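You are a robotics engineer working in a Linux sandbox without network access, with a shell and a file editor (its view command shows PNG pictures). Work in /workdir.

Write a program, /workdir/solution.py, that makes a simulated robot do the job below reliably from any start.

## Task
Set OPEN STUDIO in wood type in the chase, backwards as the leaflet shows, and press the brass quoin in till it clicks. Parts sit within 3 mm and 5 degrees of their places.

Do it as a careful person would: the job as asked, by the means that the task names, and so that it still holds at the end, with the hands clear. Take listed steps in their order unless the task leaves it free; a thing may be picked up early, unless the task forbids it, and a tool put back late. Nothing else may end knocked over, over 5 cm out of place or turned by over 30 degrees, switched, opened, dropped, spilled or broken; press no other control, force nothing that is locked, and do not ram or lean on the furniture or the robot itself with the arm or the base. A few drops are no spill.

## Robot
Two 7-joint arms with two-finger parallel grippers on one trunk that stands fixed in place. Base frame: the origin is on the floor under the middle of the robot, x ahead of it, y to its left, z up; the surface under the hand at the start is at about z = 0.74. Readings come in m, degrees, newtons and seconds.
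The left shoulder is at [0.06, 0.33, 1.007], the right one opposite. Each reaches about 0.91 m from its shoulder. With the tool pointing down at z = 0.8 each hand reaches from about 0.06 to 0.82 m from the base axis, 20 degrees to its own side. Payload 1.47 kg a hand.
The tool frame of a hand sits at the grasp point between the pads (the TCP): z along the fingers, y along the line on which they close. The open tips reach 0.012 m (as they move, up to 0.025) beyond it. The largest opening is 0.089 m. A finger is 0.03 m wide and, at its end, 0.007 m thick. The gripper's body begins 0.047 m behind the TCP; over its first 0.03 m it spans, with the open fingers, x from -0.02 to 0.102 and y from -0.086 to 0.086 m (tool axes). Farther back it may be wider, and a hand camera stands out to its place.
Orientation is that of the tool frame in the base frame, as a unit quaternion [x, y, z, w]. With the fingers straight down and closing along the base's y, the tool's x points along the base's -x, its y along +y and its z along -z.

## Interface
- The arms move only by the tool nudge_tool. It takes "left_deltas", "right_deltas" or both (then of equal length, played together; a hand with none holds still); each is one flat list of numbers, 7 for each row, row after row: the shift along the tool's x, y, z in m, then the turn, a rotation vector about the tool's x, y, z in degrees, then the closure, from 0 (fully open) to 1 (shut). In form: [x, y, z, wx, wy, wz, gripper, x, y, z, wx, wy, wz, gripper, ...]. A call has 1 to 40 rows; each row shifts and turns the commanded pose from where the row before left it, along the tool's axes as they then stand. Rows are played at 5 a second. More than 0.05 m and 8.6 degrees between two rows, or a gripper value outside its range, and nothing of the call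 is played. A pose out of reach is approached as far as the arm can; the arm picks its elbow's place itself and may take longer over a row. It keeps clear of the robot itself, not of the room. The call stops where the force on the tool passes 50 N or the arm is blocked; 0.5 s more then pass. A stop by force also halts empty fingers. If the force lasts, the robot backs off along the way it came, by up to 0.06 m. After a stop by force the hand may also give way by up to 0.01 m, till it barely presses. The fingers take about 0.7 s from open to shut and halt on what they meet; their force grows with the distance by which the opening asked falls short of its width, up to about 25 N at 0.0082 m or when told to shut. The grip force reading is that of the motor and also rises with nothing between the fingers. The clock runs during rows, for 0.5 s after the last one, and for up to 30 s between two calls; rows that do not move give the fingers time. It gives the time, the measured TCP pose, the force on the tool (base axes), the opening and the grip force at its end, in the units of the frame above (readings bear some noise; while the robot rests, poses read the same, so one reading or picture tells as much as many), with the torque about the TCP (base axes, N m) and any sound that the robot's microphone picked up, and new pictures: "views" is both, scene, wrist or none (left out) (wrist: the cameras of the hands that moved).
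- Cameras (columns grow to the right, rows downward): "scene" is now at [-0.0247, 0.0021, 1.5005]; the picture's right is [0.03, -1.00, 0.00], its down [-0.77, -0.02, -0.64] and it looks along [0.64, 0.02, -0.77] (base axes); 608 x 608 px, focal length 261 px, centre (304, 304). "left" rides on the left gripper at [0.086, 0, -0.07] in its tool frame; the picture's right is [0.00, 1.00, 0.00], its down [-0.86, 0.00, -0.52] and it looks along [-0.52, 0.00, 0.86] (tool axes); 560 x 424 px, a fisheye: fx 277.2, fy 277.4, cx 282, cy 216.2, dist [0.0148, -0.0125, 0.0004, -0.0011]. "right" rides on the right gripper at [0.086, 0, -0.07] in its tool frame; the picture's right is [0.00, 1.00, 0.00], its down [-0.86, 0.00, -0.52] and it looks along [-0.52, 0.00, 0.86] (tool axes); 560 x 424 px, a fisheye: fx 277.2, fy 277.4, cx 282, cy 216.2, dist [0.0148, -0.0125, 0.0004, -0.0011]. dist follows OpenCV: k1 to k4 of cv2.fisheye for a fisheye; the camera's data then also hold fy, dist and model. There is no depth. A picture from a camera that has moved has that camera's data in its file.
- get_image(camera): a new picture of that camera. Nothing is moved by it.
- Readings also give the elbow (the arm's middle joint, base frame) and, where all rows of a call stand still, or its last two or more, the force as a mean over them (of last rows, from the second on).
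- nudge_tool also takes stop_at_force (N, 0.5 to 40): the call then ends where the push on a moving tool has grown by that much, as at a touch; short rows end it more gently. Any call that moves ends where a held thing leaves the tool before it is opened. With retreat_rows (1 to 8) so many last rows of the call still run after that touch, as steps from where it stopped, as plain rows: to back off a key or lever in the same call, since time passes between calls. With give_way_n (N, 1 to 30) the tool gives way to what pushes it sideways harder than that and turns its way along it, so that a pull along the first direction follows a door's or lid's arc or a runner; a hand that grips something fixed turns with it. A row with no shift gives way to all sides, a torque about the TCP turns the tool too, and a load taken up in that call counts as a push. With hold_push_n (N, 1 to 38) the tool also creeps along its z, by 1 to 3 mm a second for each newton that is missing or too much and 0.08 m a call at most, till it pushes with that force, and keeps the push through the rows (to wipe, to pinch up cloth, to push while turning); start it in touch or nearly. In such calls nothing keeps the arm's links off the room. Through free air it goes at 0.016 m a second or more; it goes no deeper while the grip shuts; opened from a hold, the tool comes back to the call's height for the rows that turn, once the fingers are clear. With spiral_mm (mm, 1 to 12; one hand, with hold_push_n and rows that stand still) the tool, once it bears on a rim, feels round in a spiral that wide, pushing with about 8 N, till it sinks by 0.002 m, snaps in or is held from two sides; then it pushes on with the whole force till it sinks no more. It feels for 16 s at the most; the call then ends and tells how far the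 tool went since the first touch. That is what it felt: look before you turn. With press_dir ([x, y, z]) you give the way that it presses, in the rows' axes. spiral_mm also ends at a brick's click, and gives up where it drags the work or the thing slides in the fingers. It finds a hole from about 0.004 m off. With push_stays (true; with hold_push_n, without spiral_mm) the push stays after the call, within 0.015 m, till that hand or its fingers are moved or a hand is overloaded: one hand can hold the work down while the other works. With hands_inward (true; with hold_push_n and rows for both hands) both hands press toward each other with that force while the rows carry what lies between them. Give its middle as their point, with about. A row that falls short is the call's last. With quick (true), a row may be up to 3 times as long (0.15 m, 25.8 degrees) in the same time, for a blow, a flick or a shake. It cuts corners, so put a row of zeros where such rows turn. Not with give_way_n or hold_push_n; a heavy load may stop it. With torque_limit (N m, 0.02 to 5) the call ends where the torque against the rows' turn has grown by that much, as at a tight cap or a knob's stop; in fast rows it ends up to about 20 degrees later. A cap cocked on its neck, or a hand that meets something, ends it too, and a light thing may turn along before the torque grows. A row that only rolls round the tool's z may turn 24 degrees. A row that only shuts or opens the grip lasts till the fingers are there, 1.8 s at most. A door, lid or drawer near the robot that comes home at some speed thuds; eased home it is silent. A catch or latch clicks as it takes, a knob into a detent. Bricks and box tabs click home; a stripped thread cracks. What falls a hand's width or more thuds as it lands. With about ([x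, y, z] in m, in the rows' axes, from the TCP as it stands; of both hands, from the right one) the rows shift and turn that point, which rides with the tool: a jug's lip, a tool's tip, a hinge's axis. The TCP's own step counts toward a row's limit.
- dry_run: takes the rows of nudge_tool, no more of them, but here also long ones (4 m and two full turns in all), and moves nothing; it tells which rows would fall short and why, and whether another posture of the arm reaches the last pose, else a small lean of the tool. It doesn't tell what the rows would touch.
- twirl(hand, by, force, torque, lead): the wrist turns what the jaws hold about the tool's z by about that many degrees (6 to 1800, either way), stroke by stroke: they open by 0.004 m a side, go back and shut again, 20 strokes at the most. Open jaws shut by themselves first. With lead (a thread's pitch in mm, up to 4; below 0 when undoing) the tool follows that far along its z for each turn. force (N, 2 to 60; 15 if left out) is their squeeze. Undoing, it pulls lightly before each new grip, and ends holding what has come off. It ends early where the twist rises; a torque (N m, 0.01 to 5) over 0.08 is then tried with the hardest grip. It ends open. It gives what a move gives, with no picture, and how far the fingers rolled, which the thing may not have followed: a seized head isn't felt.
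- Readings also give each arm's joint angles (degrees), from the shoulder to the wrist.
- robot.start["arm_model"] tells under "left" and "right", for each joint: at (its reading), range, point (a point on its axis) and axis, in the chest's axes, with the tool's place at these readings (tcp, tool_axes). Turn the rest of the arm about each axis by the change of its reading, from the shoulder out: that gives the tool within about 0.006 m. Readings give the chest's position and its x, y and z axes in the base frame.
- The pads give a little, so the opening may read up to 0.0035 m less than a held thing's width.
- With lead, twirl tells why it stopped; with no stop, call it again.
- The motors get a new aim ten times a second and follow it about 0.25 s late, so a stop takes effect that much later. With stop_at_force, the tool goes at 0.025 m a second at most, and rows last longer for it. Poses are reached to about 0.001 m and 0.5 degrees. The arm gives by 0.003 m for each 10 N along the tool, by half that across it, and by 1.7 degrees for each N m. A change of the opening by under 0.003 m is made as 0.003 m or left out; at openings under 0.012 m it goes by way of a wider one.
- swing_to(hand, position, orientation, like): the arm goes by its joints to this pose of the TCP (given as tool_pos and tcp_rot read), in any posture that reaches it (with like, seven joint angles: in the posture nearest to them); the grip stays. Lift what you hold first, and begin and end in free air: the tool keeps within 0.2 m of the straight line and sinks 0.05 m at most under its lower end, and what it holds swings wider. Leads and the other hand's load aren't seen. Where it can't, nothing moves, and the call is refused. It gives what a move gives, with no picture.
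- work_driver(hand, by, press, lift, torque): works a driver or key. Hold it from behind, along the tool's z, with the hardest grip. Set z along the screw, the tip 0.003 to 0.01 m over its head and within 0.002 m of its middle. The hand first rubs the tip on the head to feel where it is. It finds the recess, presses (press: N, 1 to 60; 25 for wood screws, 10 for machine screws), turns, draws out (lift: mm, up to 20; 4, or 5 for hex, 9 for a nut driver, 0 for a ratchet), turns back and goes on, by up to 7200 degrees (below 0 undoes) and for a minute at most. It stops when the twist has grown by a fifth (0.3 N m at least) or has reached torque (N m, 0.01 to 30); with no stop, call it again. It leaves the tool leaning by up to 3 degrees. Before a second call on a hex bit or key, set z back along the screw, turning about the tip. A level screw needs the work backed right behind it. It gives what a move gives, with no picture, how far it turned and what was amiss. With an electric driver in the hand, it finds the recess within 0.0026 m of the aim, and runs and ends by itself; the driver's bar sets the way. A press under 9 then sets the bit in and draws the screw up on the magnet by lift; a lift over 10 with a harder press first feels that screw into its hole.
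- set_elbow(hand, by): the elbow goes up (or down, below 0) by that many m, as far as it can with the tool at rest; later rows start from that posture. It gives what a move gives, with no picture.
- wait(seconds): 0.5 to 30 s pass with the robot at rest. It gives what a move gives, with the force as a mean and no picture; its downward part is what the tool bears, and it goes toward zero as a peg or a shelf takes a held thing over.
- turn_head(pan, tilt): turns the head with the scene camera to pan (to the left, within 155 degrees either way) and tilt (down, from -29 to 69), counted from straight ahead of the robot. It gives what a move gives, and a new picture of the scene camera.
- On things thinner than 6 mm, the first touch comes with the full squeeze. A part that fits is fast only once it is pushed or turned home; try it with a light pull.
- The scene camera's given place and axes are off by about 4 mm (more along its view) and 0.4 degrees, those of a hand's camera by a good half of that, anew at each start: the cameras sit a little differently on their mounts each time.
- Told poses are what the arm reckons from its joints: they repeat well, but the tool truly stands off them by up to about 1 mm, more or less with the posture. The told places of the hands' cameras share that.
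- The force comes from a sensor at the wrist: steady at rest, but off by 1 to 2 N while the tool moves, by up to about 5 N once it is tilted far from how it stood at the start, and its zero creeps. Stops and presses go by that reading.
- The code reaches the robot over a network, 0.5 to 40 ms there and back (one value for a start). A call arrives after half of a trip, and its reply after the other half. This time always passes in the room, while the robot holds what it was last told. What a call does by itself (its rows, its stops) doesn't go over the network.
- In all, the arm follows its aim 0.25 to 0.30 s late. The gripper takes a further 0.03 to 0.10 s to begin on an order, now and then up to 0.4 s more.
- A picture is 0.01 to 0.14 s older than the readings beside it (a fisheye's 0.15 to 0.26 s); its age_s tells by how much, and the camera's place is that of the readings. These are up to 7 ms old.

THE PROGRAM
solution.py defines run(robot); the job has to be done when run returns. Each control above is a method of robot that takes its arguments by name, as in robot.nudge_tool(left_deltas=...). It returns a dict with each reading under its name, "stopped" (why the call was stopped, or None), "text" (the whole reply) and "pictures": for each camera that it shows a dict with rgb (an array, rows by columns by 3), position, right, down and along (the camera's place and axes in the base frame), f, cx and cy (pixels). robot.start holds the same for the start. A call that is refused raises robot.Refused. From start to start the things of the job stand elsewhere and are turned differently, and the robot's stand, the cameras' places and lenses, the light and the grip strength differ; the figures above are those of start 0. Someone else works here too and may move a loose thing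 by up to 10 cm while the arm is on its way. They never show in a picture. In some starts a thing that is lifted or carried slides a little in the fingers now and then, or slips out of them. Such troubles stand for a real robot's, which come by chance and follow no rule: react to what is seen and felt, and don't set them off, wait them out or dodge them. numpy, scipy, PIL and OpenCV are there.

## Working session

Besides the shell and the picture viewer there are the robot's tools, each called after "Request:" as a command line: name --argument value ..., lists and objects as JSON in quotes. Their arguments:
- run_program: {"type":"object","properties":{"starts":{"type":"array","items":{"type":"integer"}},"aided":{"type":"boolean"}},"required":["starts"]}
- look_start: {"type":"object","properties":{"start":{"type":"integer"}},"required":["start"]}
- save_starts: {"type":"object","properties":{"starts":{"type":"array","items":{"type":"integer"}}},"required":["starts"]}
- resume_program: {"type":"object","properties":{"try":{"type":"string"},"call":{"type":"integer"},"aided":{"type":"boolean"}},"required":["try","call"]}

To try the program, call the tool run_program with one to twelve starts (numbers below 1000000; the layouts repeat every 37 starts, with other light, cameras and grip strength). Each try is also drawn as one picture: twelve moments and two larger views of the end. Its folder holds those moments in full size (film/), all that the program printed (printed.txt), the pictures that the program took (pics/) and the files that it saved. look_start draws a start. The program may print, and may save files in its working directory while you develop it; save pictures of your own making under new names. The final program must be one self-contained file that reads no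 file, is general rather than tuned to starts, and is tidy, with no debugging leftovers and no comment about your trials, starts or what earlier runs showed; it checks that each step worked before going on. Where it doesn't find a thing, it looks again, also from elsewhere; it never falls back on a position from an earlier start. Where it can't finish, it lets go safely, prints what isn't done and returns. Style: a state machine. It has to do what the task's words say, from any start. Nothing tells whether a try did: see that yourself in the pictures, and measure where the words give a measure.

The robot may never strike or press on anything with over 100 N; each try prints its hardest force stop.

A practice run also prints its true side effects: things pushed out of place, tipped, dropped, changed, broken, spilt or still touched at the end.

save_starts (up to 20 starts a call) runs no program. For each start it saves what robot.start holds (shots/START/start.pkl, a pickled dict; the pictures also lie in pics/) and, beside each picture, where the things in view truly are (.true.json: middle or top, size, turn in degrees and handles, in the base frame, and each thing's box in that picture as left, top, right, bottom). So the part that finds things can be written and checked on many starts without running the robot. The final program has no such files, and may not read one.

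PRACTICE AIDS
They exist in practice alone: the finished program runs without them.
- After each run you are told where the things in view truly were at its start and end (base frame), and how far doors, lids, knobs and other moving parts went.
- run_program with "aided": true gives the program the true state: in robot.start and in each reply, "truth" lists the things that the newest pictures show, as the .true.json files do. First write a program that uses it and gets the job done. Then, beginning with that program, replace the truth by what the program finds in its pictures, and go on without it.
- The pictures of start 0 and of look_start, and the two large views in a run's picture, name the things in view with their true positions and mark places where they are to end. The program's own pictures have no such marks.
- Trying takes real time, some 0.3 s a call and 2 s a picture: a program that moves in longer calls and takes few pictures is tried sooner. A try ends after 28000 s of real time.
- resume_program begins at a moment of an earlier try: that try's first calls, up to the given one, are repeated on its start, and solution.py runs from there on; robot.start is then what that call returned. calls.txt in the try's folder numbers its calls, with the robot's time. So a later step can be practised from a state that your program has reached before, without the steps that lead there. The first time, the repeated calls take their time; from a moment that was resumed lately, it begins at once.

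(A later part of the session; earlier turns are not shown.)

```bash
cd /workdir && cat src/h_main.py
```

```text
# ------------------------------------------------------- the state machine

TOUCH = 2.5         # N; the chase slides at about twice that
OVER_WALL = CHASE_WALL + 1.5 * MM


class Compositor:
    """Each state is a method that does one step and returns the next state."""

    def __init__(self, robot):
        self.robot = robot
        self.arms = [Arm(robot, 'left'), Arm(robot, 'right')]
        self.bench = self.planner = None
        self.busy = None            # the arm that is over the bench
        self.plan = None
        self.held = None            # the held part's pose in the tool's frame
        self.latest = None          # the slot that was filled last
        self.slope = 0.0            # how the stick that was set last rises to the right
        self.stray = None           # a part that lies in the chase where no grip fits
        self.spot = None            # where to look for a part that has gone astray
        self.empty_spots = []       # where a close look didn't bear a part out
        self.surveys = 0
        self.tries = collections.Counter()
        self.trouble = None

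    def run(self):
        state = self.find_chase
        while state:
            dbg_state(self, state)
            try:
                state = state()
            except (self.robot.Refused, ArithmeticError, LookupError, ValueError) as error:
                dbg('ERROR', __import__('traceback').format_exc(), show=True)
                state = self.after_error(state, error)
        print(self.report())

    def report(self):
        if not self.trouble:
            return 'The forme is set and the quoin has clicked.'
        unset = [slot.kind for slot in (self.bench.slots if self.bench else forme()) if slot.part is None]
        return (f'Not done: {self.trouble}. Still to set: {", ".join(unset) or "nothing"}. '
                f'The quoin has{"" if self.locked else " not"} clicked.')

    def after_error(self, state, error):
        """A move was refused or a step couldn't be worked out: start that step afresh, a few times."""
        if state == self.withdraw:
            self.trouble = self.trouble or f'the hand could not be taken away ({error})'
            return None
        if not (self.bench and self.bench.survey) or self.too_often('error', 3):
            return self.stop(f'a step kept failing ({error})')
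        return self.set_aside if self.held else self.choose

    @property
    def locked(self):
        return any(arm.clicks for arm in self.arms)

    @property
    def slot(self):
        """The first empty slot."""
        return next((slot for slot in self.bench.slots if slot.part is None), None)

    def too_often(self, what, limit):
        """Count a try at something for the present slot."""
        self.tries[self.slot, what] += 1
        return self.tries[self.slot, what] > limit

    def stop(self, trouble):
        self.trouble = trouble
        return self.withdraw

    # ---- moving about

    def hand_of(self, arm):
        """The boxes of a hand, with what it holds."""
        middles, halves = hand_boxes(arm.gap, arm.gap)
        if self.held is None:
            return middles, halves
        return np.vstack([middles, self.held.p]), np.vstack([halves, np.abs(self.held.R) @ self.plan.part.shape.half])

    def way(self, arm, start, end, loaded=False):
        """The poses between two, high enough over the bench; slower, and round the forme, with a part in hand."""
        bench, hand = self.bench, self.hand_of(arm)
        if loaded:
            return arm.route(start, end, hand, bench.chase.p[2] + 0.038, bench.leaflet_box(),
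                             bench.way_round(start.p, end.p), step=0.022)
        return arm.route(start, end, hand, bench.chase.p[2] + 0.05, bench.leaflet_box())

    def travel(self, arm, end, opening=None, look=False):
        """Take a hand to a pose above the bench, with the other one out of the way."""
        self.make_way(arm)
        self.busy = arm
        done = arm.follow(self.way(arm, arm.pose, end), opening, look)
        if not done and not arm.reply['stopped']:
            arm.swing_to_rest()
            done = arm.follow(self.way(arm, arm.pose, end), opening, look)
        return done

    def make_way(self, arm=None):
        """Take the hand that is over the bench to its resting place, unless it's the given one."""
        if self.busy not in (None, arm):
            arm, self.busy = self.busy, None
            arm.follow(self.way(arm, arm.pose, arm.rest), FULL_GAP)
            if np.linalg.norm(arm.pose.p - arm.rest.p) > 0.03 or abs(arm.swivel) > 25:
                arm.swing_to_rest()

    def photo(self, arm, gap=None):
        picture = HandPicture(*arm.shot(), gap or arm.gap, arm.mount)
        self.bench.read_colours(picture)
        return picture

    def back_out(self, arm, look=False, aside=0.0):
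        """Draw the fingers out along their length, then aside to bring the camera over the place."""
        poses = [arm.pose @ Pose((0, 0, -d)) for d in (0.003, 0.009, 0.018, 0.034, 0.058)]
        if aside:
            poses += line(poses[-1], poses[-1].shifted(0.015 * UP - aside * unit(arm.pose.R[:, 0] * (1, 1, 0))), 0.03)
        arm.follow(poses, look=look)

    def fingers_over(self, point):
        """Bring shut fingers over a point in the chase, square with it. Gives their pose with the tips at the point."""
        options = []
        for arm, flip, tip in itertools.product(self.arms, (0, 180), range(0, 35, 5)):
            R = turn(turn(UP, arm.bearing(point)) @ -AHEAD, tip) @ tool_axes(self.bench.chase.yaw + flip)
            pose = Pose(point, R) @ Pose((0, 0, -tip_reach(0)))
            cost = (self.planner.reach_cost(arm, pose.p, R) + 0.08 * tip + (arm is not self.busy)
                    - 0.2 * np.sum(R * arm.pose.R))
            options.append((cost, arm, pose))
        _, arm, pose = min(options, key=lambda option: option[0])
        pose = pose.shifted(UP * (point[2] - lowest(pose.p, pose.R, hand_boxes(0, 0))))
        self.travel(arm, pose.shifted(0.04 * UP), 0)
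        arm.set_fingers(0)
        return pose

    def touch(self, point):
        """Lower shut fingers at a point in the chase till they meet something. Tells how far above it that is."""
        pose, arm = self.fingers_over(point), self.busy
        arm.follow(line(arm.pose, pose.shifted(0.014 * UP), 0.005))
        arm.feel(-0.019 * UP, 4)
        dbg('touched', (arm.pose.p - pose.p) * 1000, arm.name, tool_angles(pose.R), arm.reply['stopped'] is not None, show=True)
        return arm.pose.p[2] - pose.p[2]

    def view_of(self, arm, spot, distance, side_on, slope):
        """A pose from which a hand's camera looks down at a spot, or None if there is none."""
        bearing = arm.bearing(spot)
        yaw = arm.side * side_on + (0 if -arm.side * bearing > 25 else bearing + 25 * arm.side)
        for tip in range(0, 55, 5):
            tipped = turn(turn(UP, bearing) @ -AHEAD, tip)
            R = tipped @ tool_axes(yaw)
            pose = Pose(spot - distance * tipped @ tool_axes(yaw, slope)[:, 2] - R @ arm.mount.p, R)
            pose = pose.shifted(UP * max(0, self.bench.chase.p[2] + 0.05 - lowest(pose.p, R, self.hand_of(arm))))
            if (np.isfinite(arm.strain(pose.p, R)) and arm.stretch(pose.p, R)[0] < 0.62
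                    and clearance(*stacked([pose]), self.hand_of(arm), [self.bench.leaflet_box()])[0] > 0.03):
                return pose
        return None

    def shots(self, arm, views):
        """Take a picture from each view that there is."""
        shots = []
        for pose in filter(None, views):
            self.travel(arm, pose, FULL_GAP, look=True)
            shots.append(arm.shot())
        return shots

    # ---- states: finding things

    def find_chase(self):
        for arm in self.arms:
            arm.swing_to_rest()
        for pan, tilt in ((0, 52), (20, 45), (-20, 45), (0, 65)):
            scene = [Picture(self.robot.turn_head(pan=pan, tilt=tilt)['pictures']['scene'])]
            match, chase = find_slab(scene, CHASE_OUTER, 0.762)
            if match > 0.6:
                board = find_slab(scene, BOARD_SIZE[:2], 0.752)[1]
                self.bench = Bench(chase.shifted(-0.006 * UP), board)
                self.planner = Planner(self.bench, self.arms)
                return self.survey
        return self.stop('the chase was not found')

    def survey(self):
        """Both hands photograph the bench, each time from other places."""
        bench, again = self.bench, self.surveys % 3
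        self.surveys += 1
        depths = ((-0.125, 0.035), (-0.2, 0.09), (-0.26, -0.06))[again]
        widths = ((0.40, 0.24, 0.08), (0.48, 0.32, 0.16, 0), (0.44, 0.26, 0.08))[again]
        spots = [(x, depths[0]) for x in widths] + [(x, depths[1]) for x in widths[::-1]]
        pictures = []
        for arm in sorted(self.arms, key=lambda arm: arm is not self.busy):
            shots = self.shots(arm, [self.view_of(arm, bench.board.to_world((-arm.side * x, y, 0)), 0.25,
                                                  (0, 130, 65)[again], 18) for x, y in spots])
            if self.surveys == 1:
                mount, support = find_mount(shots, arm.mount)
                arm.mount = mount if support > 0.4 else arm.mount
                dbg('mount', mount.p * 1000, support)
            pictures += [HandPicture(data, pose, FULL_GAP, arm.mount) for data, pose in shots]
        if not bench.measure_fixed_things(pictures):
            return self.stop('the chase could not be measured') if self.too_often('chase', 2) else self.survey
        bench.loose = []
        bench.discover(pictures, fallen=self.surveys > 1)
        dbg('chase', bench.chase.p, 'found', ' '.join(part.kind + ('/%.0f' % part.pose.tilt if part.pose.tilt > 1 else '') for part in bench.loose), show=True)
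        return self.choose

    def look_around(self):
        """Look at a spot from all sides, for a part that has gone astray there."""
        bench = self.bench
        spot = np.append(self.spot[:2], bench.board.p[2])
        arm = min(self.arms, key=lambda arm: np.linalg.norm(spot - arm.shoulder) + 0.15 * (arm is not self.busy))
        shots = self.shots(arm, [self.view_of(arm, spot, 0.2, side_on, 32) for side_on in (15, 105, 195, 285)])
        pictures = [HandPicture(data, pose, FULL_GAP, arm.mount) for data, pose in shots]
        for picture in pictures:
            bench.read_colours(picture)
        suspect = []
        if bench.off_chase(spot) < 0.04:
            if not bench.follow_chase(pictures) and not self.too_often('chase', 2):
                return self.survey
            doubts = bench.review_forme(pictures)
            suspect = [slot for slot in bench.slots if slot in doubts or slot is self.slot]
            for slot in doubts:
                slot.part = None
        bench.loose = [part for part in bench.loose if np.linalg.norm((part.pose.p - spot)[:2]) > 0.03]
        bench.forget_missing(pictures)
        bench.discover(pictures, within=0.3, fallen=True)
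        for slot in suspect:
            bench.seek_at(slot, pictures)
        dbg('around', len(pictures), ' '.join(part.kind + ('/%.0f' % part.pose.tilt if part.pose.tilt > 1 else '') for part in bench.loose), show=True)
        return self.choose

    def look_again(self, trouble):
        """Look by turns over the whole bench and round the empty slot, before giving up."""
        if self.too_often('look', 5):
            return self.stop(trouble)
        self.spot = self.bench.chase.to_world(self.slot.place)
        return self.survey if self.tries[self.slot, 'look'] % 2 else self.look_around

    def choose(self):
        """Decide on the next step."""
        slot, bench = self.slot, self.bench
        if bench.doubtful:
            return self.survey
        if slot is None:
            return self.proof if self.locked else self.press
        if self.too_often('plan', 20):
            return self.stop(f'the {slot.kind} could not be set')
        later = [other for other in bench.slots[bench.slots.index(slot):] if other.part]
        short, skew = (3 * MM, 4) if later or slot.kind == 'quoin' else (25 * MM, 10)
        for part in bench.loose:
            if bench.stands_at(slot, part, short, skew) and not self.too_often('take over', 1):
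                bench.loose.remove(part)
                part.pose = bench.laid_flat(part.shape, part.pose, part.pose.p + UP)
                slot.part, self.latest = part, slot
                dbg('take over', slot.kind, show=True)
                if later or slot.kind == 'quoin':
                    return self.choose
                self.fingers_over(part.pose.p + 0.01 * UP)
                return self.push
        if self.locked or any(other.kind == 'stick' for other in later):
            return self.look_again(f'the {slot.kind} is not right and is shut in')
        for other in later:
            bench.loose.append(other.part)
            other.part = None
        return self.plan_pick

    def plan_pick(self):
        """Plan how to take the next part; first what lies in the chase and doesn't belong there."""
        slot, bench, planner = self.slot, self.bench, self.planner
        if self.busy and abs(self.busy.swivel) > 65:
            self.make_way()
        parts = [part for part in bench.loose if part.kind == slot.kind]
        if not parts and slot.kind in LETTER_WIDTHS:
            parts = [part for part in bench.loose if part.unreadable]
        strays = bench.strays()
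        parts = [part for part in parts if part in strays] or parts
        in_the_way = [part for part in strays if part not in parts and self.tries[slot, 'drag'] < 3]
        in_the_way = [part for part in in_the_way if part.pose.p[2] > bench.chase.p[2] + 0.016] or in_the_way
        if in_the_way:
            self.plan = self.best_plan([plan for part in in_the_way for plan in planner.by_stages(part, slot)])
        elif parts:
            self.plan = self.best_plan(planner.plans(parts, slot, 5 - self.tries[slot, 'plan'] // 4 * 5))
        else:
            return self.look_again(f'the {slot.kind} was not found')
        if self.plan is None and strays and not self.too_often('drag', 2):
            self.stray = (in_the_way or strays)[0]
            return self.drag
        near = [part for part in bench.loose if part not in parts
                and any(box_distance(part.pose.p, other.box) < 0.06 for other in parts)]
        self.plan = self.plan or self.best_plan([plan for part in near for plan in planner.by_stages(part, slot)])
        if self.plan is None and self.busy:
            self.make_way()
            return self.choose
        if self.plan is None:
            return self.look_again(f'there is no way to take the {slot.kind}')
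        dbg('plan', self.plan.part.kind, self.plan.arm.name, self.plan.cost, self.plan.part.pose.p, 'tool', tool_angles(self.plan.pick.R), 'tip', self.plan.grip.to_world((0, 0, tip_reach(self.plan.width))) * 1000, '' if self.plan.final else 'rest', show=True)
< truncated lines 293-341 >
... += 1
        return self.choose

    def grip(self):
        plan, arm = self.plan, self.plan.arm
        above = plan.pick @ Pose((0, 0, -0.025))
        arm.follow(line(arm.pose, above, 0.005) + line(above, plan.pick, 0.004) + [plan.pick], stop_at_force=5)
        dbg('at pick', plan.pick.to_local(arm.pose.p) * 1000, arm.reply['stopped'] or '')
        if np.linalg.norm(arm.pose.p - plan.pick.p) > 2.5 * MM:
            dbg('met something', plan.pick.to_local(arm.pose.p) * 1000, show=True)
            self.back_out(arm)
            return self.failed()
        arm.set_fingers(0)
        dbg('gap', (arm.gap - plan.width) * 1000, arm.reply[arm.name + '_contact_force'])
        if not self.holding(arm):
            dbg('missed', arm.gap * 1000, show=True)
            self.spot = plan.part.pose.p
            arm.set_fingers(max(plan.opening, arm.gap + 0.006))
            self.back_out(arm)
            self.failed()
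            return self.look_around
        self.held = arm.pose.inverse() @ plan.part.pose @ plan.stance
        self.held.p[1] = 0
        self.spot = plan.part.pose.p
        self.bench.loose.remove(plan.part)
        if not arm.follow([arm.pose.shifted(d * UP) for d in (0.003, 0.012, 0.025, 0.04)]) or not self.holding(arm):
            return self.recover
        return self.carry if plan.final else self.lay_down

    def holding(self, arm):
        return -5 * MM < arm.gap - self.plan.width < (1.6 if self.plan.final else 7) * MM

    def recover(self):
        """A move with a part in hand went wrong: lay the part down if it's still there, else look where it fell."""
        arm = self.plan.arm
        dbg('lost', arm.reply['stopped'], arm.gap, show=True)
        self.tries[self.slot, self.plan.manner] += 0.3
        arm.follow([arm.pose.shifted(0.005 * UP), arm.pose.shifted(0.02 * UP)])
        if arm.gap > 6 * MM and not self.too_often('recover', 4):
            return self.set_aside
        self.held = None
        arm.follow([arm.pose], FULL_GAP)
        return self.look_around

    def bring(self, arm, poses, look=False):
        """Carry the part through poses. Tells whether it's still in hand at their end."""
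        done = arm.follow(poses, look=look)
        self.spot = arm.pose.to_world(self.held.p)
        return done and self.holding(arm)

    # ---- states: putting a part down

    def lay_down(self):
        """Lay the part on a free spot, to take it anew from there."""
        plan, arm, bench = self.plan, self.plan.arm, self.bench
        down = plan.goal @ self.held.inverse()
        if not self.bring(arm, self.way(arm, arm.pose, down.shifted(0.04 * UP), loaded=True)):
            return self.recover
        near = down.shifted(0.014 * UP)
        arm.follow(line(arm.pose, near, 0.005) + line(near, down.shifted(-1.5 * MM * UP), 0.0015), stop_at_force=3)
        dbg('laid', (arm.pose.p - down.p) * 1000)
        arm.set_fingers(max(arm.gap, plan.width) + 0.014)
        self.held = None
        self.tries[self.slot, 'stage'] += 1
        self.back_out(arm, look=True)
        expected = Part(plan.part.kind, bench.laid_flat(plan.part.shape, plan.goal, plan.goal.p + UP))
        bench.loose.append(expected)
        seen = bench.look_closer(expected, self.photo(arm))
        self.spot = expected.pose.p
        return self.look_around if seen is None or seen.unreadable else self.choose

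    def set_aside(self):
        """The part can't be set as it's held: lay it down, to take it anew."""
        plan = self.plan
        posture = max(FACES_UP, key=lambda R: R[2] @ plan.goal.R[2])
        rest = self.planner.rests(plan.arm, plan.part, self.held.inverse(), posture,
                                  self.planner.free_spots(plan.part, self.slot))[1]
        plan.goal, plan.final = rest or plan.part.pose, False
        return self.lay_down

    def entry(self, target):
        """Where the part is lowered: off its slot by enough to pass the parts that are set."""
        bench, slot = self.bench, self.slot
        ways = np.array(slot.early + slot.late)
        offsets = sorted(itertools.product(BACK_OFF + np.arange(13) * MM, repeat=len(ways)), key=sum)
        places = target.p - np.array(offsets) @ ways @ bench.chase.R.T
        room = clearance(places, np.array([target.R] * len(places)), SHAPES[slot.kind].body,
                         [part.box for part in bench.in_forme])
        return Pose(places[np.argmax(room > BACK_OFF - 0.8 * MM)], target.R)

    def carry(self):
        """Bring the part over its slot, and see there how it sits in the hand and where the chase is."""
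        plan, arm, bench, slot = self.plan, self.plan.arm, self.bench, self.slot
        for attempt in range(5):
            plan.goal = max(self.planner.targets(slot), key=lambda pose: np.sum(pose.R * plan.goal.R))
            above = self.entry(plan.goal).shifted(0.029 * UP) @ self.held.inverse()
            off = arm.pose.inverse() @ above
            if attempt and np.linalg.norm(off.p) < 3 * MM and np.trace(off.R) > 2.997:
                return self.insert
            if attempt and not np.isfinite(self.drop()):
                break
            poses = line(arm.pose, above, 0.01) if attempt else self.way(arm, arm.pose, above, loaded=True)
            if not self.bring(arm, poses, look=True):
                return self.recover
            picture = self.photo(arm, plan.width)
            part = find_in_hand(slot.kind, arm.pose @ self.held, picture)
            change, chase = self.held.inverse() @ arm.pose.inverse() @ part.pose, bench.chase  # dbg
            seen = bench.follow_chase([picture], [part.box])
            dbg('in hand', change.p * 1000, Rotation.from_matrix(change.R).as_rotvec(degrees=True), part.colour, part.edges, 'chase', seen, chase.to_local(bench.chase.p)[:2] * 1000, bench.chase.yaw, show=not seen or not part.confirmed or np.linalg.norm(change.p) > 3 * MM)
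            if not seen and not self.too_often('chase in sight', 1):
                bench.doubtful = True
                return self.set_aside
            if part.edges > 0.4:
                self.held = arm.pose.inverse() @ part.pose
        self.failed()
        return self.set_aside

    def drop(self):
        """From what height the part can be let go in its slot, as it now sits in the hand."""
        grip = self.held.inverse()
        return self.planner.drops(self.slot, self.plan.goal, grip.p[None], grip.R[None], 5 * MM, -1.4 * MM)[0]

    def insert(self):
        """Lower the part beside its place and slide it home by feel."""
        plan, arm, slot = self.plan, self.plan.arm, self.slot
        grip, drop, self.spot = self.held.inverse(), self.drop(), plan.goal.p
        dbg('drop', drop * 1000, show=not np.isfinite(drop))
        if not np.isfinite(drop):
            return self.set_aside
        first = self.entry(plan.goal).shifted(max(drop, OVER_WALL if slot.early else 0) * UP) @ grip
        level = Pose((*first.p[:2], arm.pose.p[2] - 1 * MM), first.R)
        home = plan.goal.shifted(drop * UP) @ grip
        free = self.lower(arm, [level] + line(level, first, 0.0025))
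        for way in slot.early if free else ():
            self.slide(arm, home, way, slot.ease)
            free = self.lower(arm, line(arm.pose, Pose((*arm.pose.p[:2], home.p[2]), home.R), 0.0015))
        if not self.holding(arm):
            return self.recover
        if not free:
            dbg('blocked', show=True)
            arm.follow([arm.pose.shifted(0.004 * UP), level])
            self.bench.doubtful = self.too_often('insert', 2)
            return self.set_aside if self.bench.doubtful else self.carry
        for way in slot.late:
            self.slide(arm, home, way, slot.ease)
        arm.set_fingers(plan.width + Planner.RELEASE)
        slot.part = Part(slot.kind, Pose((*arm.pose.to_world(self.held.p)[:2], plan.goal.p[2]), plan.goal.R))
        self.held, self.latest = None, slot
        if slot.kind == 'quoin':
            return self.check
        if slot.short:
            arm.follow([arm.pose.shifted(self.bench.chase.R @ (-1.5 * MM, 0, 1 * MM))])
        self.back_out(arm)
        return self.push

    def lower(self, arm, poses):
        """Go down with care. Tells whether the hand got (nearly) all the way."""
        free = arm.follow(poses + poses[-1:], stop_at_force=4)
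        short = arm.pose.p[2] - poses[-1].p[2]
        dbg('lower', free, self.bench.chase.R.T @ (arm.pose.p - poses[-1].p) * 1000, show=not free)
        if not free and short < 2.5 * MM:
            arm.follow([arm.pose.shifted(0.8 * MM * UP)])
        return short < 2.5 * MM

    def slide(self, arm, home, way, ease, within=1.5 * MM):
        """Move along a way of the chase till the hand is about home or gets no further; then ease off in steps."""
        direction, unloaded = self.bench.chase.R @ way, arm.force
        for force in (TOUCH, 1.3 * TOUCH, 1.6 * TOUCH, 1.6 * TOUCH):
            before = (home.p - arm.pose.p) @ direction
            arm.feel(direction * (max(before, 0) + 1.2 * MM), force)
            dbg('slide', bool(arm.reply['stopped']), self.bench.chase.R.T @ (arm.pose.p - home.p) * 1000, (unloaded - arm.force) @ direction)
            left = (home.p - arm.pose.p) @ direction
            if left < within or force > TOUCH and before - left < 0.7 * MM:
                break
        for _ in range(4 if ease else 0):
            arm.follow([arm.pose.shifted(-ease * direction)] * 2)
            dbg('ease', self.bench.chase.R.T @ (arm.pose.p - home.p) * 1000, (unloaded - arm.force) @ direction)
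            if (unloaded - arm.force) @ direction < 0.5:
                break

    def push(self):
        """Push the part up to its row with the back of the shut fingers; a leaning hand uses their low corner."""
        arm, chase, slot = self.busy, self.bench.chase, self.latest
        part, R, ahead, start_gap = slot.part, arm.pose.R, chase.R @ AHEAD, 11 * MM
        lead = R @ (13 * MM * np.clip(-R[2, 0] / 0.6, -1, 1), 0, tip_reach(0))
        behind = part.pose.p - ahead * (part.shape.half[1] + FINGER_TIP + start_gap) - lead
        start = Pose(behind + UP * (chase.p[2] + OVER_WALL + 0.5 * MM - lowest(behind, R, hand_boxes(0, 0))), R)
        arm.follow(line(arm.pose, start.shifted(0.028 * UP), 0.012), opening=0)
        arm.set_fingers(0)
        if self.lower(arm, line(arm.pose, start, 0.0035)):
            short = (chase.to_world(slot.place) - part.pose.p) @ ahead
            home = start.shifted(ahead * (start_gap + short))
            self.slide(arm, home, AHEAD, 2.5 * MM, within=FINGER_BACK - FINGER_TIP)
            part.pose = part.pose.shifted(ahead * short)
        return self.sound if slot.kind == 'stick' else self.check

    def sound(self):
        """Feel the height of a stick's top: one end may rest on the wall, or the stick may have rolled over."""
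        slot, rises = self.latest, []
        for x in (0.06, 0):
            self.back_out(self.busy)
            rises.append(self.touch(self.bench.chase.to_world(slot.place + (x, -6 * MM, slot.part.shape.half[2]))))
        self.slope = (rises[0] - rises[1]) / 0.06
        if abs(self.slope) < 0.03 and -2 * MM < rises[1] < 3 * MM:
            return self.check
        self.back_out(self.busy)
        if 0.03 <= abs(self.slope) < 0.1 and not self.too_often('seat', 2):
            return self.seat
        self.spot, slot.part = slot.part.pose.p, None
        return self.look_around

    def seat(self):
        """Push in the stick's end that rests on the wall, till it drops."""
        chase, slot = self.bench.chase, self.latest
        outward, travel = np.sign(self.slope) * RIGHT, 15 * MM
        flush = (outward * (slot.part.shape.half[0] + FINGER_WIDTH / 2)
                 + (0, slot.place[1] - 3 * MM, OVER_WALL + 0.5 * MM))
        start, arm = self.fingers_over(chase.to_world(flush + travel * outward)), self.busy
        dbg('seat', self.slope, show=True)
        if self.lower(arm, line(arm.pose, start, 0.0035)):
            self.slide(arm, start.shifted(-travel * chase.R @ outward), -outward, 2.5 * MM)
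        slot.part.pose = chase @ Pose(slot.place, chase.R.T @ slot.part.pose.R)
        return self.sound

    def check(self):
        """Look whether the part stands in its place, and the others still in theirs."""
        arm, bench, slot = self.busy, self.bench, self.latest
        self.back_out(arm, look=True, aside=0.03 if slot.kind == 'stick' else 0.045)
        pictures, self.spot = [self.photo(arm)], bench.chase.p
        seen = bench.follow_chase(pictures)
        dbg('chase', seen, bench.chase.p[:2] * 1000, bench.chase.yaw)
        if not seen or bench.review_forme(pictures):
            return self.look_around
        if slot.kind != 'quoin' and not bench.stands_at(slot, slot.part) and not self.too_often('push', 2):
            return self.push
        return self.choose

    def drag(self):
        """No grip fits between a stray part and the row: press on its top and draw it away."""
        bench, part = self.bench, self.stray
        dbg('drag', part.kind, part.pose.tilt, bench.chase.to_local(part.pose.p) * 1000, show=True)
        back = -bench.chase.R @ AHEAD
        reach = 1 / (np.abs(np.array([back, UP]) @ part.pose.R) / part.shape.half).max(1)
        self.touch(part.pose.p + reach[1] * UP + back * (reach[0] - 4 * MM))
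        arm = self.busy
        arm.press(line(arm.pose, arm.pose.shifted(0.026 * back), 0.0015), 3)
        self.back_out(arm)
        self.spot = part.pose.p
        return self.look_around

    # ---- states: locking up

    def press(self):
        """Press the quoin down with the shut fingers till it clicks; if it doesn't, it has to be set anew."""
        slot = self.bench.slots[-1]
        if self.too_often('press', 5):
            return self.stop('the quoin did not click')
        self.touch(slot.part.pose.p + slot.part.shape.half[2] * UP)
        arm, self.latest = self.busy, slot
        for force in (22, 32):
            arm.press([arm.pose] * 14, force)
            dbg('push', force, arm.reply[arm.name + '_contact_force'], arm.clicks, show=True)
            if self.locked:
                return self.check
        self.back_out(arm)
        self.spot, slot.part = slot.part.pose.p, None
        self.tries[slot, 'take over'] += 1
        return self.look_around

    def proof(self):
        """The forme is locked: does every part stand in its place?"""
        bench = self.bench
        wrong = [slot.kind for slot in bench.slots if not bench.stands_at(slot, slot.part)]
        return self.stop(f'out of place: {", ".join(wrong)}') if wrong else self.withdraw

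    def withdraw(self):
        """Put down what is still held, and take the hand away."""
        if self.held:
            arm, self.held = self.plan.arm, None
            arm.feel(-0.1 * UP, 4)
            arm.set_fingers(arm.gap + 0.014)
            self.back_out(arm)
        self.make_way()


def run(robot):
    Compositor(dbg_robot(robot)).run()
```

```bash
cd /workdir && cat src/a_head.py src/f_arm.py src/g_plan.py
```

```text
"""Set OPEN STUDIO in wood type in the chase and lock it with the quoin.

Lengths are in metres and angles in degrees unless a name says otherwise.
The chase's frame has x to the right as the compositor sees it, y toward the
head of the forme and z up; a part that is set has the same axes.
"""
import collections
import functools
import itertools
import re

import cv2
import numpy as np
from scipy.spatial.transform import Rotation

MM = 0.001
UP = np.array([0.0, 0.0, 1.0])


def unit(v):
    return v / (np.linalg.norm(v, axis=-1, keepdims=True) + 1e-12)


def turn(axis, degrees):
    """Rotation matrix (or a stack of them) about one axis."""
    vectors = np.multiply.outer(np.radians(degrees), unit(np.asarray(axis, float)))
    return Rotation.from_rotvec(vectors).as_matrix()


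def angle_between(a, b):
    return np.degrees(np.arccos(np.clip(np.sum(unit(a) * unit(b), axis=-1), -1, 1)))


def sample(image, uv):
    """Bilinear values of an image at pixel places of any shape (..., 2)."""
    flat = uv.reshape(-1, 2).astype(np.float32)
    count = len(flat)
    flat = np.vstack([flat, np.zeros((-count % 256 or 256, 2), np.float32)]).reshape(-1, 256, 2)
    values = cv2.remap(image, flat, None, cv2.INTER_LINEAR, borderMode=cv2.BORDER_REPLICATE)
    return values.reshape(-1, *image.shape[2:])[:count].reshape(*uv.shape[:-1], *image.shape[2:])


class Pose:
    """A rigid transform: place p and axes R (as columns)."""

    def __init__(self, p, R=None):
        self.p = np.array(p, float)
        self.R = np.eye(3) if R is None else np.array(R, float)

    def __matmul__(self, other):
        return Pose(self.p + self.R @ other.p, self.R @ other.R)

    def inverse(self):
        return Pose(-self.R.T @ self.p, self.R.T)

    def to_world(self, points):
        return np.asarray(points) @ self.R.T + self.p

    def to_local(self, points):
        return (np.asarray(points) - self.p) @ self.R

    def shifted(self, by):
        return Pose(self.p + by, self.R)

    @property
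    def yaw(self):
        return np.degrees(np.arctan2(self.R[1, 0], self.R[0, 0]))

    @property
    def tilt(self):
        return angle_between(self.R[:, 2], UP)




# ---------------------------------------------------------------- the arms

FINGERS_DOWN = np.diag([-1.0, 1.0, -1.0])
LONGEST_STRETCH = 0.634
CAMERA_MOUNT = Pose((0.0856, 0, -0.069), turn((0, 1, 0), -31.15) @ turn(UP, 90))


def tool_axes(yaw, lean=0.0, roll=0.0):
    """Tool axes; yaw is where its camera looks, and lean tips the fingers that way."""
    return Rotation.from_euler('ZYX', [yaw, -lean, roll], degrees=True).as_matrix() @ FINGERS_DOWN


def tool_angles(R):
    return Rotation.from_matrix(R @ FINGERS_DOWN).as_euler('ZYX', degrees=True) * (1, -1, 1)


def hand_boxes(inner, outer):
    """Middles and half sizes (tool frame) of boxes round the hand, as its fingers go between two openings."""
    tip, y = tip_reach(inner), outer / 2
    spans = [((-0.017, -y - 0.03, -0.047), (0.017, y + 0.03, tip - PAD_LENGTH)),
             ((-0.025, -0.091, -0.077), (0.107, 0.091, -0.042)),
             ((-0.048, -0.080, -0.150), (0.120, 0.080, -0.077)),
             ((-0.055, -0.055, -0.300), (0.055, 0.055, -0.150))]
    for s in (-1, 1):
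        spans += [((-FINGER_WIDTH / 2, s * inner / 2, tip - PAD_LENGTH), (FINGER_WIDTH / 2, s * (y + FINGER_TIP), tip)),
                  ((-0.008, s * inner / 2, tip - PAD_LENGTH), (0.008, s * (y + FINGER_BACK), tip - 7 * MM))]
    low, high = np.array(spans).transpose(1, 0, 2)
    return (low + high) / 2, np.abs(high - low) / 2


def clearance(places, axes, hand, boxes):
    """For many poses of the tool, at least how far the hand's boxes stay from the given ones."""
    middles, halves = hand
    least = np.full(len(places), np.inf)
    for pose, half in boxes:
        relative = axes.transpose(0, 2, 1) @ pose.R
        apart = np.einsum('ni,nij->nj', pose.p - places, axes)[:, None] - middles
        by_hand = np.abs(apart) - halves - (np.abs(relative) @ half)[:, None]
        by_box = np.abs(apart @ relative) - half - halves @ np.abs(relative)
        least = np.minimum(least, np.maximum(by_hand, by_box).max(2).min(1))
    return least


def lowest(places, axes, hand):
    """The height of the hand's lowest point."""
    middles, halves = hand
    return places[..., 2] + (axes[..., 2, :] @ middles.T - np.abs(axes[..., 2, :]) @ halves.T).min(-1)


def stacked(poses):
    return np.array([pose.p for pose in poses]), np.array([pose.R for pose in poses])


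def line(start, end, step):
    """Poses from start (left out) to end, no more than a step or 4 degrees apart."""
    spin = Rotation.from_matrix(end.R @ start.R.T).as_rotvec()
    count = int(max(np.linalg.norm(end.p - start.p) / step, np.degrees(np.linalg.norm(spin)) / 4)) + 1
    return [Pose(start.p + t * (end.p - start.p), Rotation.from_rotvec(t * spin).as_matrix() @ start.R)
            for t in np.arange(1, count + 1) / count]


class Arm:
    """One arm: its readings, what it can reach, and its moves."""

    def __init__(self, robot, name):
        self.robot, self.name = robot, name
        self.side = 1 if name == 'left' else -1
        self.shoulder = np.array(robot.start['chest position']) + (0.06, 0.33 * self.side, 0)
        place = self.shoulder + (0.30, 0.12 * self.side, 0.043)
        self.rest = Pose(place, tool_axes(self.bearing(place) + 60 * self.side))
        self.mount = CAMERA_MOUNT
        self.closure = 0.0
        self.clicks = 0
        self.read(robot.start)

    def read(self, reply):
        self.reply = reply
        self.pose = Pose(reply[self.name + '_tool_pos'], Rotation.from_quat(reply[self.name + '_tcp_rot']).as_matrix())
        self.gap, self.force = reply[self.name + '_finger_gap'], np.array(reply[self.name + '_contact_force'])
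        self.swivel, self.roll = reply[self.name + '_joint angles'][2::4]
        self.clicks += len(re.findall(r'heard:.*(?:snap|click)', reply.get('text', '')))

    def bearing(self, place):
        return np.degrees(np.arctan2(place[1] - self.shoulder[1], place[0] - self.shoulder[0]))

    def stretch(self, places, axes):
        """The distance from shoulder to wrist, and the angle that the last joint has left to its stop."""
        back = np.einsum('...i,...ij->...j', self.shoulder - places, axes) + (0, 0, 0.247)
        across = np.hypot(back[..., 0], back[..., 1])
        return np.hypot(back[..., 2], across - 0.076), np.degrees(np.arccos(back[..., 0] / across))

    def strain(self, places, axes):
        """A cost for holding the tool at poses; infinite beyond reach."""
        stretch, spare = self.stretch(places, axes)
        cost = (25 * np.maximum(stretch - 0.59, 0) + 10 * np.maximum(0.26 - stretch, 0)
                + 0.03 * np.maximum(35 - spare, 0))
        return np.where((stretch < LONGEST_STRETCH) & (stretch > 0.17) & (spare > 14), cost, np.inf)

    def angles_at(self, pose):
        """The tool's angles, with the yaw counted as the last joint has to turn for it."""
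        angles, bearing = tool_angles(pose.R), self.bearing(pose.p)
        if pose is self.pose:
            angles[0] += 360 * round((bearing + self.side * (self.roll + 180) - angles[0]) / 360)
        else:
            angles[0] = bearing + self.side * (self.side * (angles[0] - bearing) % 360)
        return angles

    def route(self, start, end, hand, floor, wall, corners=(), step=0.04):
        """Poses from start to end that keep the hand above a floor and off a box.

        They pass the corners if these are in reach, and the hand turns nearer in if it must.
        """
        first, last = self.angles_at(start), self.angles_at(end)
        room = min(0.02, clearance(*stacked([start, end]), hand, [wall]).min() - 0.002)
        routes = []
        for via, pull in itertools.product((corners, ()), (0, 0.04, 0.08, 0.13, 0.2)):
            inward = [p - pull * unit((p - self.shoulder) * (1, 0.4, 0)) for p in (start.p, end.p)]
            turning = np.array([inward[0], *via, inward[1]])
            gone = np.cumsum([0, *np.linalg.norm(np.diff(turning, axis=0), axis=1) + 1e-6])
            stops = [(start.p, first), *zip(turning, first + np.outer(gone / gone[-1], last - first)), (end.p, last)]
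            poses = []
            for (p, a), (q, b) in zip(stops, stops[1:]):
                count = int(np.ceil(max(np.linalg.norm(q - p) / step, np.abs(b - a).sum() / 8) - 1e-6))
                poses += [Pose(p + t * (q - p), tool_axes(*(a + t * (b - a)))) for t in np.arange(1, count + 1) / count]
            poses = [pose.shifted(UP * max(0, floor - lowest(pose.p, pose.R, hand))) for pose in poses[:-1]] + [end]
            places, axes = stacked(poses)
            fault = (max(room - clearance(places, axes, hand, [wall]).min(), 0)
                     + max(self.stretch(places, axes)[0].max() - LONGEST_STRETCH - 0.002, 0))
            if fault == 0:
                return poses
            routes.append((fault, poses))
        return min(routes, key=lambda route: route[0])[1]

    def in_steps(self, poses):
        """The poses, with more put in where they lie over a row apart."""
        steps = []
        for here, pose in zip([self.pose] + poses, poses):
            far = np.linalg.norm(pose.p - here.p) > 0.049 or np.trace(here.R.T @ pose.R) < 2.979
            steps += line(here, pose, 0.04) if far else [pose]
        return steps

    def rows(self, poses):
        """The argument that takes the tool from where it is through the poses."""
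        rows = []
        for here, there in zip([self.pose] + poses, poses):
            spin = Rotation.from_matrix(here.R.T @ there.R).as_rotvec(degrees=True)
            rows += [float(v) for v in (*here.to_local(there.p), *spin, self.closure)]
        return {self.name + '_deltas': rows}

    def can_follow(self, poses):
        """Whether the robot reckons that the arm can go through the poses."""
        every = -(-len(poses) // 38)
        try:
            return 'fall short' not in self.robot.dry_run(**self.rows(poses[every - 1:-1:every] + poses[-1:]))['text']
        except self.robot.Refused:
            return True

    def follow(self, poses, opening=None, look=False, **options):
        """Go through the poses, passing over a few that are out of reach. Tells whether the move ran to its end."""
        if opening is not None:
            self.closure = float(np.clip(1 - opening / FULL_GAP, 0, 1))
        if look:
            before = poses[-2] if len(poses) > 1 else self.pose
            poses = poses[:-1] + [Pose(0.25 * before.p + 0.75 * poses[-1].p, poses[-1].R)] + poses[-1:] * 3
        for _ in range(8):
            poses = self.in_steps(poses)
            views = 'wrist' if look and len(poses) <= 40 else 'none'
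            self.read(self.robot.nudge_tool(**self.rows(poses[:40]), views=views, **options))
            short = re.search(r'out of reach.*?row (\d+)', self.reply['text'])
            if short: dbg('SHORT', short[1], len(poses), show=True)  # dbg
            poses = poses[int(short[1]) if short else 40:]
            if self.reply['stopped'] or not poses:
                break
        return not (self.reply['stopped'] or poses)

    def set_fingers(self, opening):
        self.closure = float(np.clip(1 - opening / FULL_GAP, 0, 1))
        self.read(self.robot.nudge_tool(**{self.name + '_deltas': [0.0] * 6 + [self.closure]}, views='none'))

    def feel(self, shift, force):
        """Shift the tool, slowly at the end, till it meets something."""
        end = self.pose.shifted(shift)
        near = end.shifted(-unit(shift) * min(8 * MM, np.linalg.norm(shift)))
        if self.follow(line(self.pose, near, 1.2 * MM) + line(near, end, 0.6 * MM), stop_at_force=force):
            # The arm still aims at the end and would spring there once it's free: take that back.
            lag = (end.p - self.pose.p) @ unit(shift)
            if lag > 0.8 * MM:
                self.follow([self.pose.shifted(-lag * unit(shift))])

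    def press(self, poses, force):
        """Go through the poses, pressing straight down."""
        self.follow(poses, hold_push_n=force, press_dir=(-UP @ self.pose.R).tolist())

    def swing_to_rest(self):
        """Go to the resting place with the elbow up, from any posture. A swing may dip, so it starts high."""
        if self.pose.p[2] < self.rest.p[2] - 0.12:
            self.follow([Pose((*self.pose.p[:2], self.rest.p[2] - 0.11), self.pose.R)])
        joints = [-self.side * float(self.bearing(self.rest.p)), -30, 0, 130, 0, 70, -120]
        try:
            self.read(self.robot.swing_to(hand=self.name, position=self.rest.p.tolist(), like=joints,
                                          orientation=Rotation.from_matrix(self.rest.R).as_quat().tolist()))
        except self.robot.Refused:
            self.follow([self.rest])

    def shot(self):
        """The picture that came with the last move, or a new one, and the tool's pose for it."""
        if self.name not in self.reply.get('pictures', {}) or self.reply['stopped']:
            self.follow([self.pose], look=True)
        return self.reply['pictures'][self.name], self.pose


# ---------------------------------------------------------------- planning

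@functools.lru_cache(None)
def grips(kind, closing):
    """Ways to hold a part across one of its axes: the tool's places and axes in the part's frame, and a cost."""
    shape = SHAPES[kind]
    across, other, high = np.eye(3)[[(0, 1, 2), (1, 0, 2), (2, 0, 1)][closing], ]
    side, top, foot = shape.half @ other, shape.half @ high - shape.relief * high[2], -shape.half @ high
    offsets = np.arange(-7, 8) * 8 * MM if kind == 'stick' else np.arange(-9, 10) * 2 * MM
    angle, offset, height = (v.ravel() for v in np.meshgrid(
        np.arange(-180, 180, 7.5), offsets, np.arange(top - 1 * MM, foot, -1.5 * MM)))
    down = turn(across, angle) @ -high
    edge = np.cross(across, down)
    tips = np.outer(offset, other) + np.outer(height, high)
    x, z = (v.ravel() * MM for v in np.meshgrid(np.arange(-14, 15, 2), np.arange(0.25, 14, 0.5)))
    aside, up = ((tips @ way)[:, None] + np.outer(edge @ way, x) - np.outer(down @ way, z) for way in (other, high))
    touching = (np.abs(aside) < side) & (up > foot) & (up < top)
    bite = touching.sum(1) / (min(FINGER_WIDTH, 2 * side) / MM)
    lopsided = np.abs((aside * touching).sum(1)) / np.maximum(touching.sum(1), 1) / MM
    cost = (0.35 * np.maximum(9 - bite, 0) + 4 * np.maximum(4.5 - bite, 0) + 0.04 * np.abs(bite - 12.5)
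            + 0.02 * lopsided + 0.01 * np.abs(offset) / MM + 0.05 * np.maximum(np.abs(offset) / MM - 30, 0))
    keep = bite > 3.4
    places = (tips - tip_reach(2 * shape.half[closing]) * down)[keep]
    axes = np.stack([edge, np.broadcast_to(across, edge.shape), down], -1)[keep]
    return np.vstack([places] * 2), np.vstack([axes, axes * (-1, -1, 1)]), np.tile(cost[keep], 2)


def setting_grips(kind):
    """The grips by which a part can go into the chase."""
    places, axes, cost = grips(kind, 1)
    upright = lean_of(axes) < 40
    return places[upright], axes[upright], cost[upright]


def carried(pose, places, axes):
    """Tool poses in the world, from poses in a part's frame."""
    return pose.to_world(places), pose.R @ axes


def lean_of(axes):
    return np.degrees(np.arccos(np.clip(-axes[..., 2, 2], -1, 1)))


class Plan:
    """One pick: the arm, its grip in the part's frame, the fingers' opening, and the part's goal.

    The goal is the part's slot if final, else a place from which it's taken
    anew. The stance is how the part is turned as the fingers close on it.
    """

    def __init__(self, cost, arm, part, grip, opening, goal, final, stance=Pose((0, 0, 0))):
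        self.cost, self.arm, self.part, self.grip, self.opening = cost, arm, part, grip, opening
        self.goal, self.final, self.stance = goal, final, stance
        self.width = 2 * np.abs(grip.R[:, 1]) @ part.shape.half

    @property
    def pick(self):
        return self.part.pose @ self.stance @ self.grip

    @property
    def hover(self):
        return self.pick @ Pose((0, 0, -0.06))

    @property
    def manner(self):
        """What sets this plan apart from others for the same part."""
        return self.arm.name, self.final, tuple(np.round(self.pick.R[:2, 1]))


class Planner:
    """Chooses arm and grip so that the hand reaches and touches nothing but the part."""

    RELEASE = 5 * MM

    def __init__(self, bench, arms):
        self.bench, self.arms = bench, arms

    def obstacles(self, near, but=None, in_forme=None):
        bench = self.bench
        leaflet, half = bench.leaflet_box()
        boxes = [part.box for part in bench.loose if part is not but] + bench.chase_boxes()
        boxes += [part.box for part in bench.in_forme] if in_forme is None else in_forme
        boxes = [box for box in boxes if box_distance(near, box) < 0.22]
        return boxes + [bench.board_box(), (leaflet, half + 5 * MM),
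                        (Pose((0, 0, bench.table_z - 1)), np.array([5, 5, 1]))]

    def reach_cost(self, arm, places, axes, rise=0.045):
        return np.maximum(arm.strain(places, axes), arm.strain(places + rise * UP, axes)) + 0.03 * lean_of(axes)

    def pick_costs(self, arm, part, width, places, axes, cost):
        """Add what it costs to take a part by these grips. Gives the costs and the fingers' openings."""
        places, axes = carried(part.pose, places, axes)
        hover = places - 0.06 * axes[:, :, 2]
        cost = np.where(lean_of(axes) < 62, cost + np.maximum(self.reach_cost(arm, places, axes),
                                                              arm.strain(hover, axes)), np.inf)
        fit_for = np.flatnonzero(np.isfinite(cost))
        boxes = self.obstacles(part.pose.p, but=part)
        extra, opening = np.full(len(cost), np.inf), np.zeros(len(cost))
        for spare, penalty in ((14 * MM, 0), (7 * MM, 0.8)):
            room = clearance(places[fit_for], axes[fit_for], hand_boxes(width, width + spare), boxes)
            price = np.where(room > 1 * MM, penalty + 0.6 * np.maximum(3.5 - room / MM, 0), np.inf)
            better = fit_for[price < extra[fit_for]]
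            extra[better], opening[better] = price[price < extra[fit_for]], width + spare
            fit_for = fit_for[price > 0.8]
        return cost + extra, opening

    # ---- straight into the slot

    def drops(self, slot, target, places, axes, spare, margin):
        """For each grip, the least height above the floor at which the part can be let go in its slot."""
        bench, width = self.bench, 2 * SHAPES[slot.kind].half[1]
        hand = hand_boxes(width, width + self.RELEASE)
        packed = [(bench.chase @ Pose(other.place), other.part.shape.half) for other in bench.slots if other.part]
        boxes = [(pose, half + (margin, min(margin, 0), 0)) for pose, half in self.obstacles(target.p, in_forme=packed)
                 if box_distance(target.p, (pose, half)) < 0.14]
        places, axes = carried(target, places, axes)
        drop, waiting = np.full(len(places), np.inf), np.arange(len(places))
        for height in np.arange(max(slot.drop - 2 * MM, 0.8 * MM), slot.drop + spare, 0.6 * MM):
            room = np.min([clearance(places[waiting] + bench.chase.R @ way + height * UP, axes[waiting], hand, boxes)
                           for way in (0 * UP, -sum(slot.early + slot.late) * BACK_OFF)], 0)
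            drop[waiting[room > 1.4 * MM]] = height
            waiting = waiting[room <= 1.4 * MM]
        return drop

    def targets(self, slot):
        """The pose in which a slot's part is let go; two if it looks the same either way round."""
        return [self.bench.chase @ Pose(slot.place - slot.short * AHEAD, turn(UP, yaw))
                for yaw in ((0, 180) if slot.kind in SAME_BOTH_WAYS else (0,))]

    def set_costs(self, arm, slot, target, places, axes, cost):
        """Add what it costs to set a part by these grips."""
        cost = cost + self.reach_cost(arm, *carried(target, places, axes), rise=0.035)
        chosen = np.flatnonzero(cost < min(cost.min() + 6, 99))
        drop = np.full(len(cost), np.inf)
        drop[chosen] = self.drops(slot, target, places[chosen], axes[chosen], 3 * MM, 1 * MM)
        return cost + 0.3 * (drop - slot.drop) / MM

    def direct(self, part, slot):
        """Plans that take a part straight to its slot."""
        places, axes, cost = setting_grips(part.kind)
        plans = []
        for arm in self.arms if part.pose.tilt < 50 else ():
            pick, opening = self.pick_costs(arm, part, 2 * part.shape.half[1], places, axes, cost)
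            for target in self.targets(slot):
                total = self.set_costs(arm, slot, target, places, axes, pick)
                for flip in (-1, 1):
                    k = np.where(axes[:, 1, 1] * flip > 0, total, np.inf).argmin()
                    if np.isfinite(total[k]) and axes[k, 1, 1] * flip > 0:
                        plans.append(Plan(total[k], arm, part, Pose(places[k], axes[k]), opening[k], target, True))
        return plans

    # ---- by way of a free spot

    def free_spots(self, part, slot, on_edge=False):
        """Spots with room for a part, a cost for each, and the yaws in which it may lie there."""
        bench, radius = self.bench, np.linalg.norm(part.shape.half[:2])
        depths = [-BOARD_SIZE[1] / 2 - 2.5 * MM] if on_edge else np.arange(-0.33, 0.1, 0.03)
        grid = np.stack(np.meshgrid(np.arange(-0.36, 0.37, 0.03), depths, [0]), -1).reshape(-1, 3)
        spots = bench.board.to_world(grid)
        if on_edge:
            room = np.minimum(bench.off_chase(spots), BOARD_SIZE[0] / 2 + 0.03 - np.abs(grid[:, 0]))
        else:
            spots[:, 2] = bench.ground_under(spots)
            room = np.minimum(np.abs(bench.off_board(spots)) + 0.02, bench.off_chase(spots))
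        room -= radius
        for other in bench.loose:
            if other is not part:
                room = np.minimum(room, box_distance(spots, other.box) - min(radius, 0.03))
        keep = [k for k in np.flatnonzero(room > 0.03) if bench.is_bare(spots[k], radius + 0.02)]
        spots, room = spots[keep], room[keep]
        costs = []
        for arm in self.arms:
            setting = self.set_costs(arm, slot, self.targets(slot)[0], *setting_grips(slot.kind)).min()
            stretch = arm.stretch(spots + 0.07 * UP, FINGERS_DOWN)[0]
            costs.append(min(setting, 20) + 30 * np.maximum(stretch - 0.55, 0) + 20 * np.maximum(0.3 - stretch, 0))
        yaws = bench.board.yaw + np.arange(0, 360, 180 if on_edge else 20)
        return spots, np.min(costs, 0) + 25 * np.maximum(0.06 - room, 0), yaws

    def rests(self, arm, part, grip, posture, free_spots):
        """The best pose in which to lay a held part down, with its axes as in posture but for a yaw: (cost, pose)."""
        spots, spot_costs, yaws = free_spots
        width = 2 * np.abs(grip.R[:, 1]) @ part.shape.half
        turned = turn(UP, yaws) @ posture
        height = np.abs(posture[2]) @ part.shape.half + 0.7 * MM
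        which, way = (v.ravel() for v in np.meshgrid(np.arange(len(spots)), np.arange(len(turned))))
        middles = spots[which] + height * UP
        places, axes = middles + turned[way] @ grip.p, turned[way] @ grip.R
        cost = (spot_costs[which] + self.reach_cost(arm, places, axes)
                + 2 * np.linalg.norm(places - part.pose.p, axis=1)
                + 0.1 * (3 - np.einsum('nij,ij->n', axes, part.pose.R @ grip.R)))
        others = [other.box for other in self.bench.loose if other is not part]
        cost[clearance(middles, turned[way], part.shape.body, others) < 0.025] = np.inf
        for k in np.argsort(cost)[:60]:
            if np.isfinite(cost[k]) and clearance(places[[k]], axes[[k]], hand_boxes(width, width + 0.014),
                                                  self.obstacles(places[k], but=part))[0] > 2 * MM:
                return cost[k], Pose(middles[k], turned[way[k]])
        return np.inf, None

    @staticmethod
    def postures(part, closing):
        """Axes with which a part held across one of them may be laid down, and a cost for what it then needs."""
        up = part.pose.R[2]
        if abs(up[closing]) > 0.72 or part.shape.half[closing] > FULL_GAP / 2:
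            return []
        if closing == 2:
            return [(max(FACES_UP[1:5], key=lambda R: R[2] @ up), 12)]
        rolls = [(roll, 0.05 * abs(roll)) for roll in (0, 10, -10, 20, -20)]
        if part.kind != 'stick' and up[2] < 0.7:
            rolls += [(side * roll, (3 if up[2] < -0.7 else 9) + 0.05 * (roll - 90) + 2 * (closing == 0))
                      for side in (-1, 1) for roll in (90, 100, 110)]
        if up[2] < -0.7:
            rolls.append((180, 12))
        return [(turn(np.eye(3)[closing], roll), cost) for roll, cost in rolls]

    @staticmethod
    def stances(part):
        """A stick can be taken with the hand tipped a little to either side of it, at a cost."""
        for roll in (0, 12, -12, 24, -24) if part.kind == 'stick' else (0,):
            R = turn(RIGHT, roll)
            up = part.pose.R[2]
            yield Pose(up * ((np.abs(up @ R) - np.abs(up)) @ part.shape.half), R), 0.15 * abs(roll)

    def by_stages(self, part, slot):
        """Plans that lay a part down where it's easier to take, and face up if it can be done.

        A stick on its side can't be stood up in the fingers. If there is room, it's
        laid over the board's near edge, from where it rolls a quarter turn onto the table.
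        """
        on_side = part.kind == 'stick' and part.pose.tilt > 45
        plans = self.to_spots(part, self.free_spots(part, slot, on_edge=True)) if on_side else []
        return plans or self.to_spots(part, self.free_spots(part, slot))

    def to_spots(self, part, spots):
        """Plans that take a part to one of the given free spots."""
        plans = []
        for closing, arm, (stance, stance_cost) in itertools.product(range(3), self.arms, self.stances(part)):
            postures = self.postures(part, closing)
            if not postures or not len(spots[0]):
                continue
            places, axes, cost = grips(part.kind, closing)
            width = 2 * part.shape.half[closing]
            pick, opening = self.pick_costs(arm, part, width, *carried(stance, places, axes), cost + stance_cost)
            options = []
            for n, (R, posture_cost) in enumerate(postures):
                laid = carried(Pose(UP * (np.abs(R[2]) @ part.shape.half), R), places, axes)
                fine = (lowest(*laid, hand_boxes(width, width + 0.014)) > 2.5 * MM) & (lean_of(laid[1]) < 62)
                total = np.where(fine, pick + posture_cost, np.inf)
                for flip in (-1, 1):
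                    ranked = np.where(axes[:, closing, 1] * flip > 0, total + 0.03 * lean_of(laid[1]), np.inf)
                    k = ranked.argmin()
                    options.append((ranked[k], total[k], k, n))
            for rank, total, k, n in sorted(options)[:4]:
                if np.isfinite(rank):
                    grip = Pose(places[k], axes[k])
                    extra, rest = self.rests(arm, part, grip, postures[n][0], spots)
                    if rest is not None:
                        plans.append(Plan(total + extra + 5, arm, part, grip, opening[k], rest, False, stance))
        return plans

    def plans(self, parts, slot, good_enough):
        """Plans for filling a slot with one of the parts: by stages too, unless a direct one is good enough."""
        plans = [plan for part in parts for plan in self.direct(part, slot)]
        if min((plan.cost for plan in plans), default=np.inf) > good_enough:
            plans += [plan for part in parts for plan in self.by_stages(part, slot)]
        return plans
```

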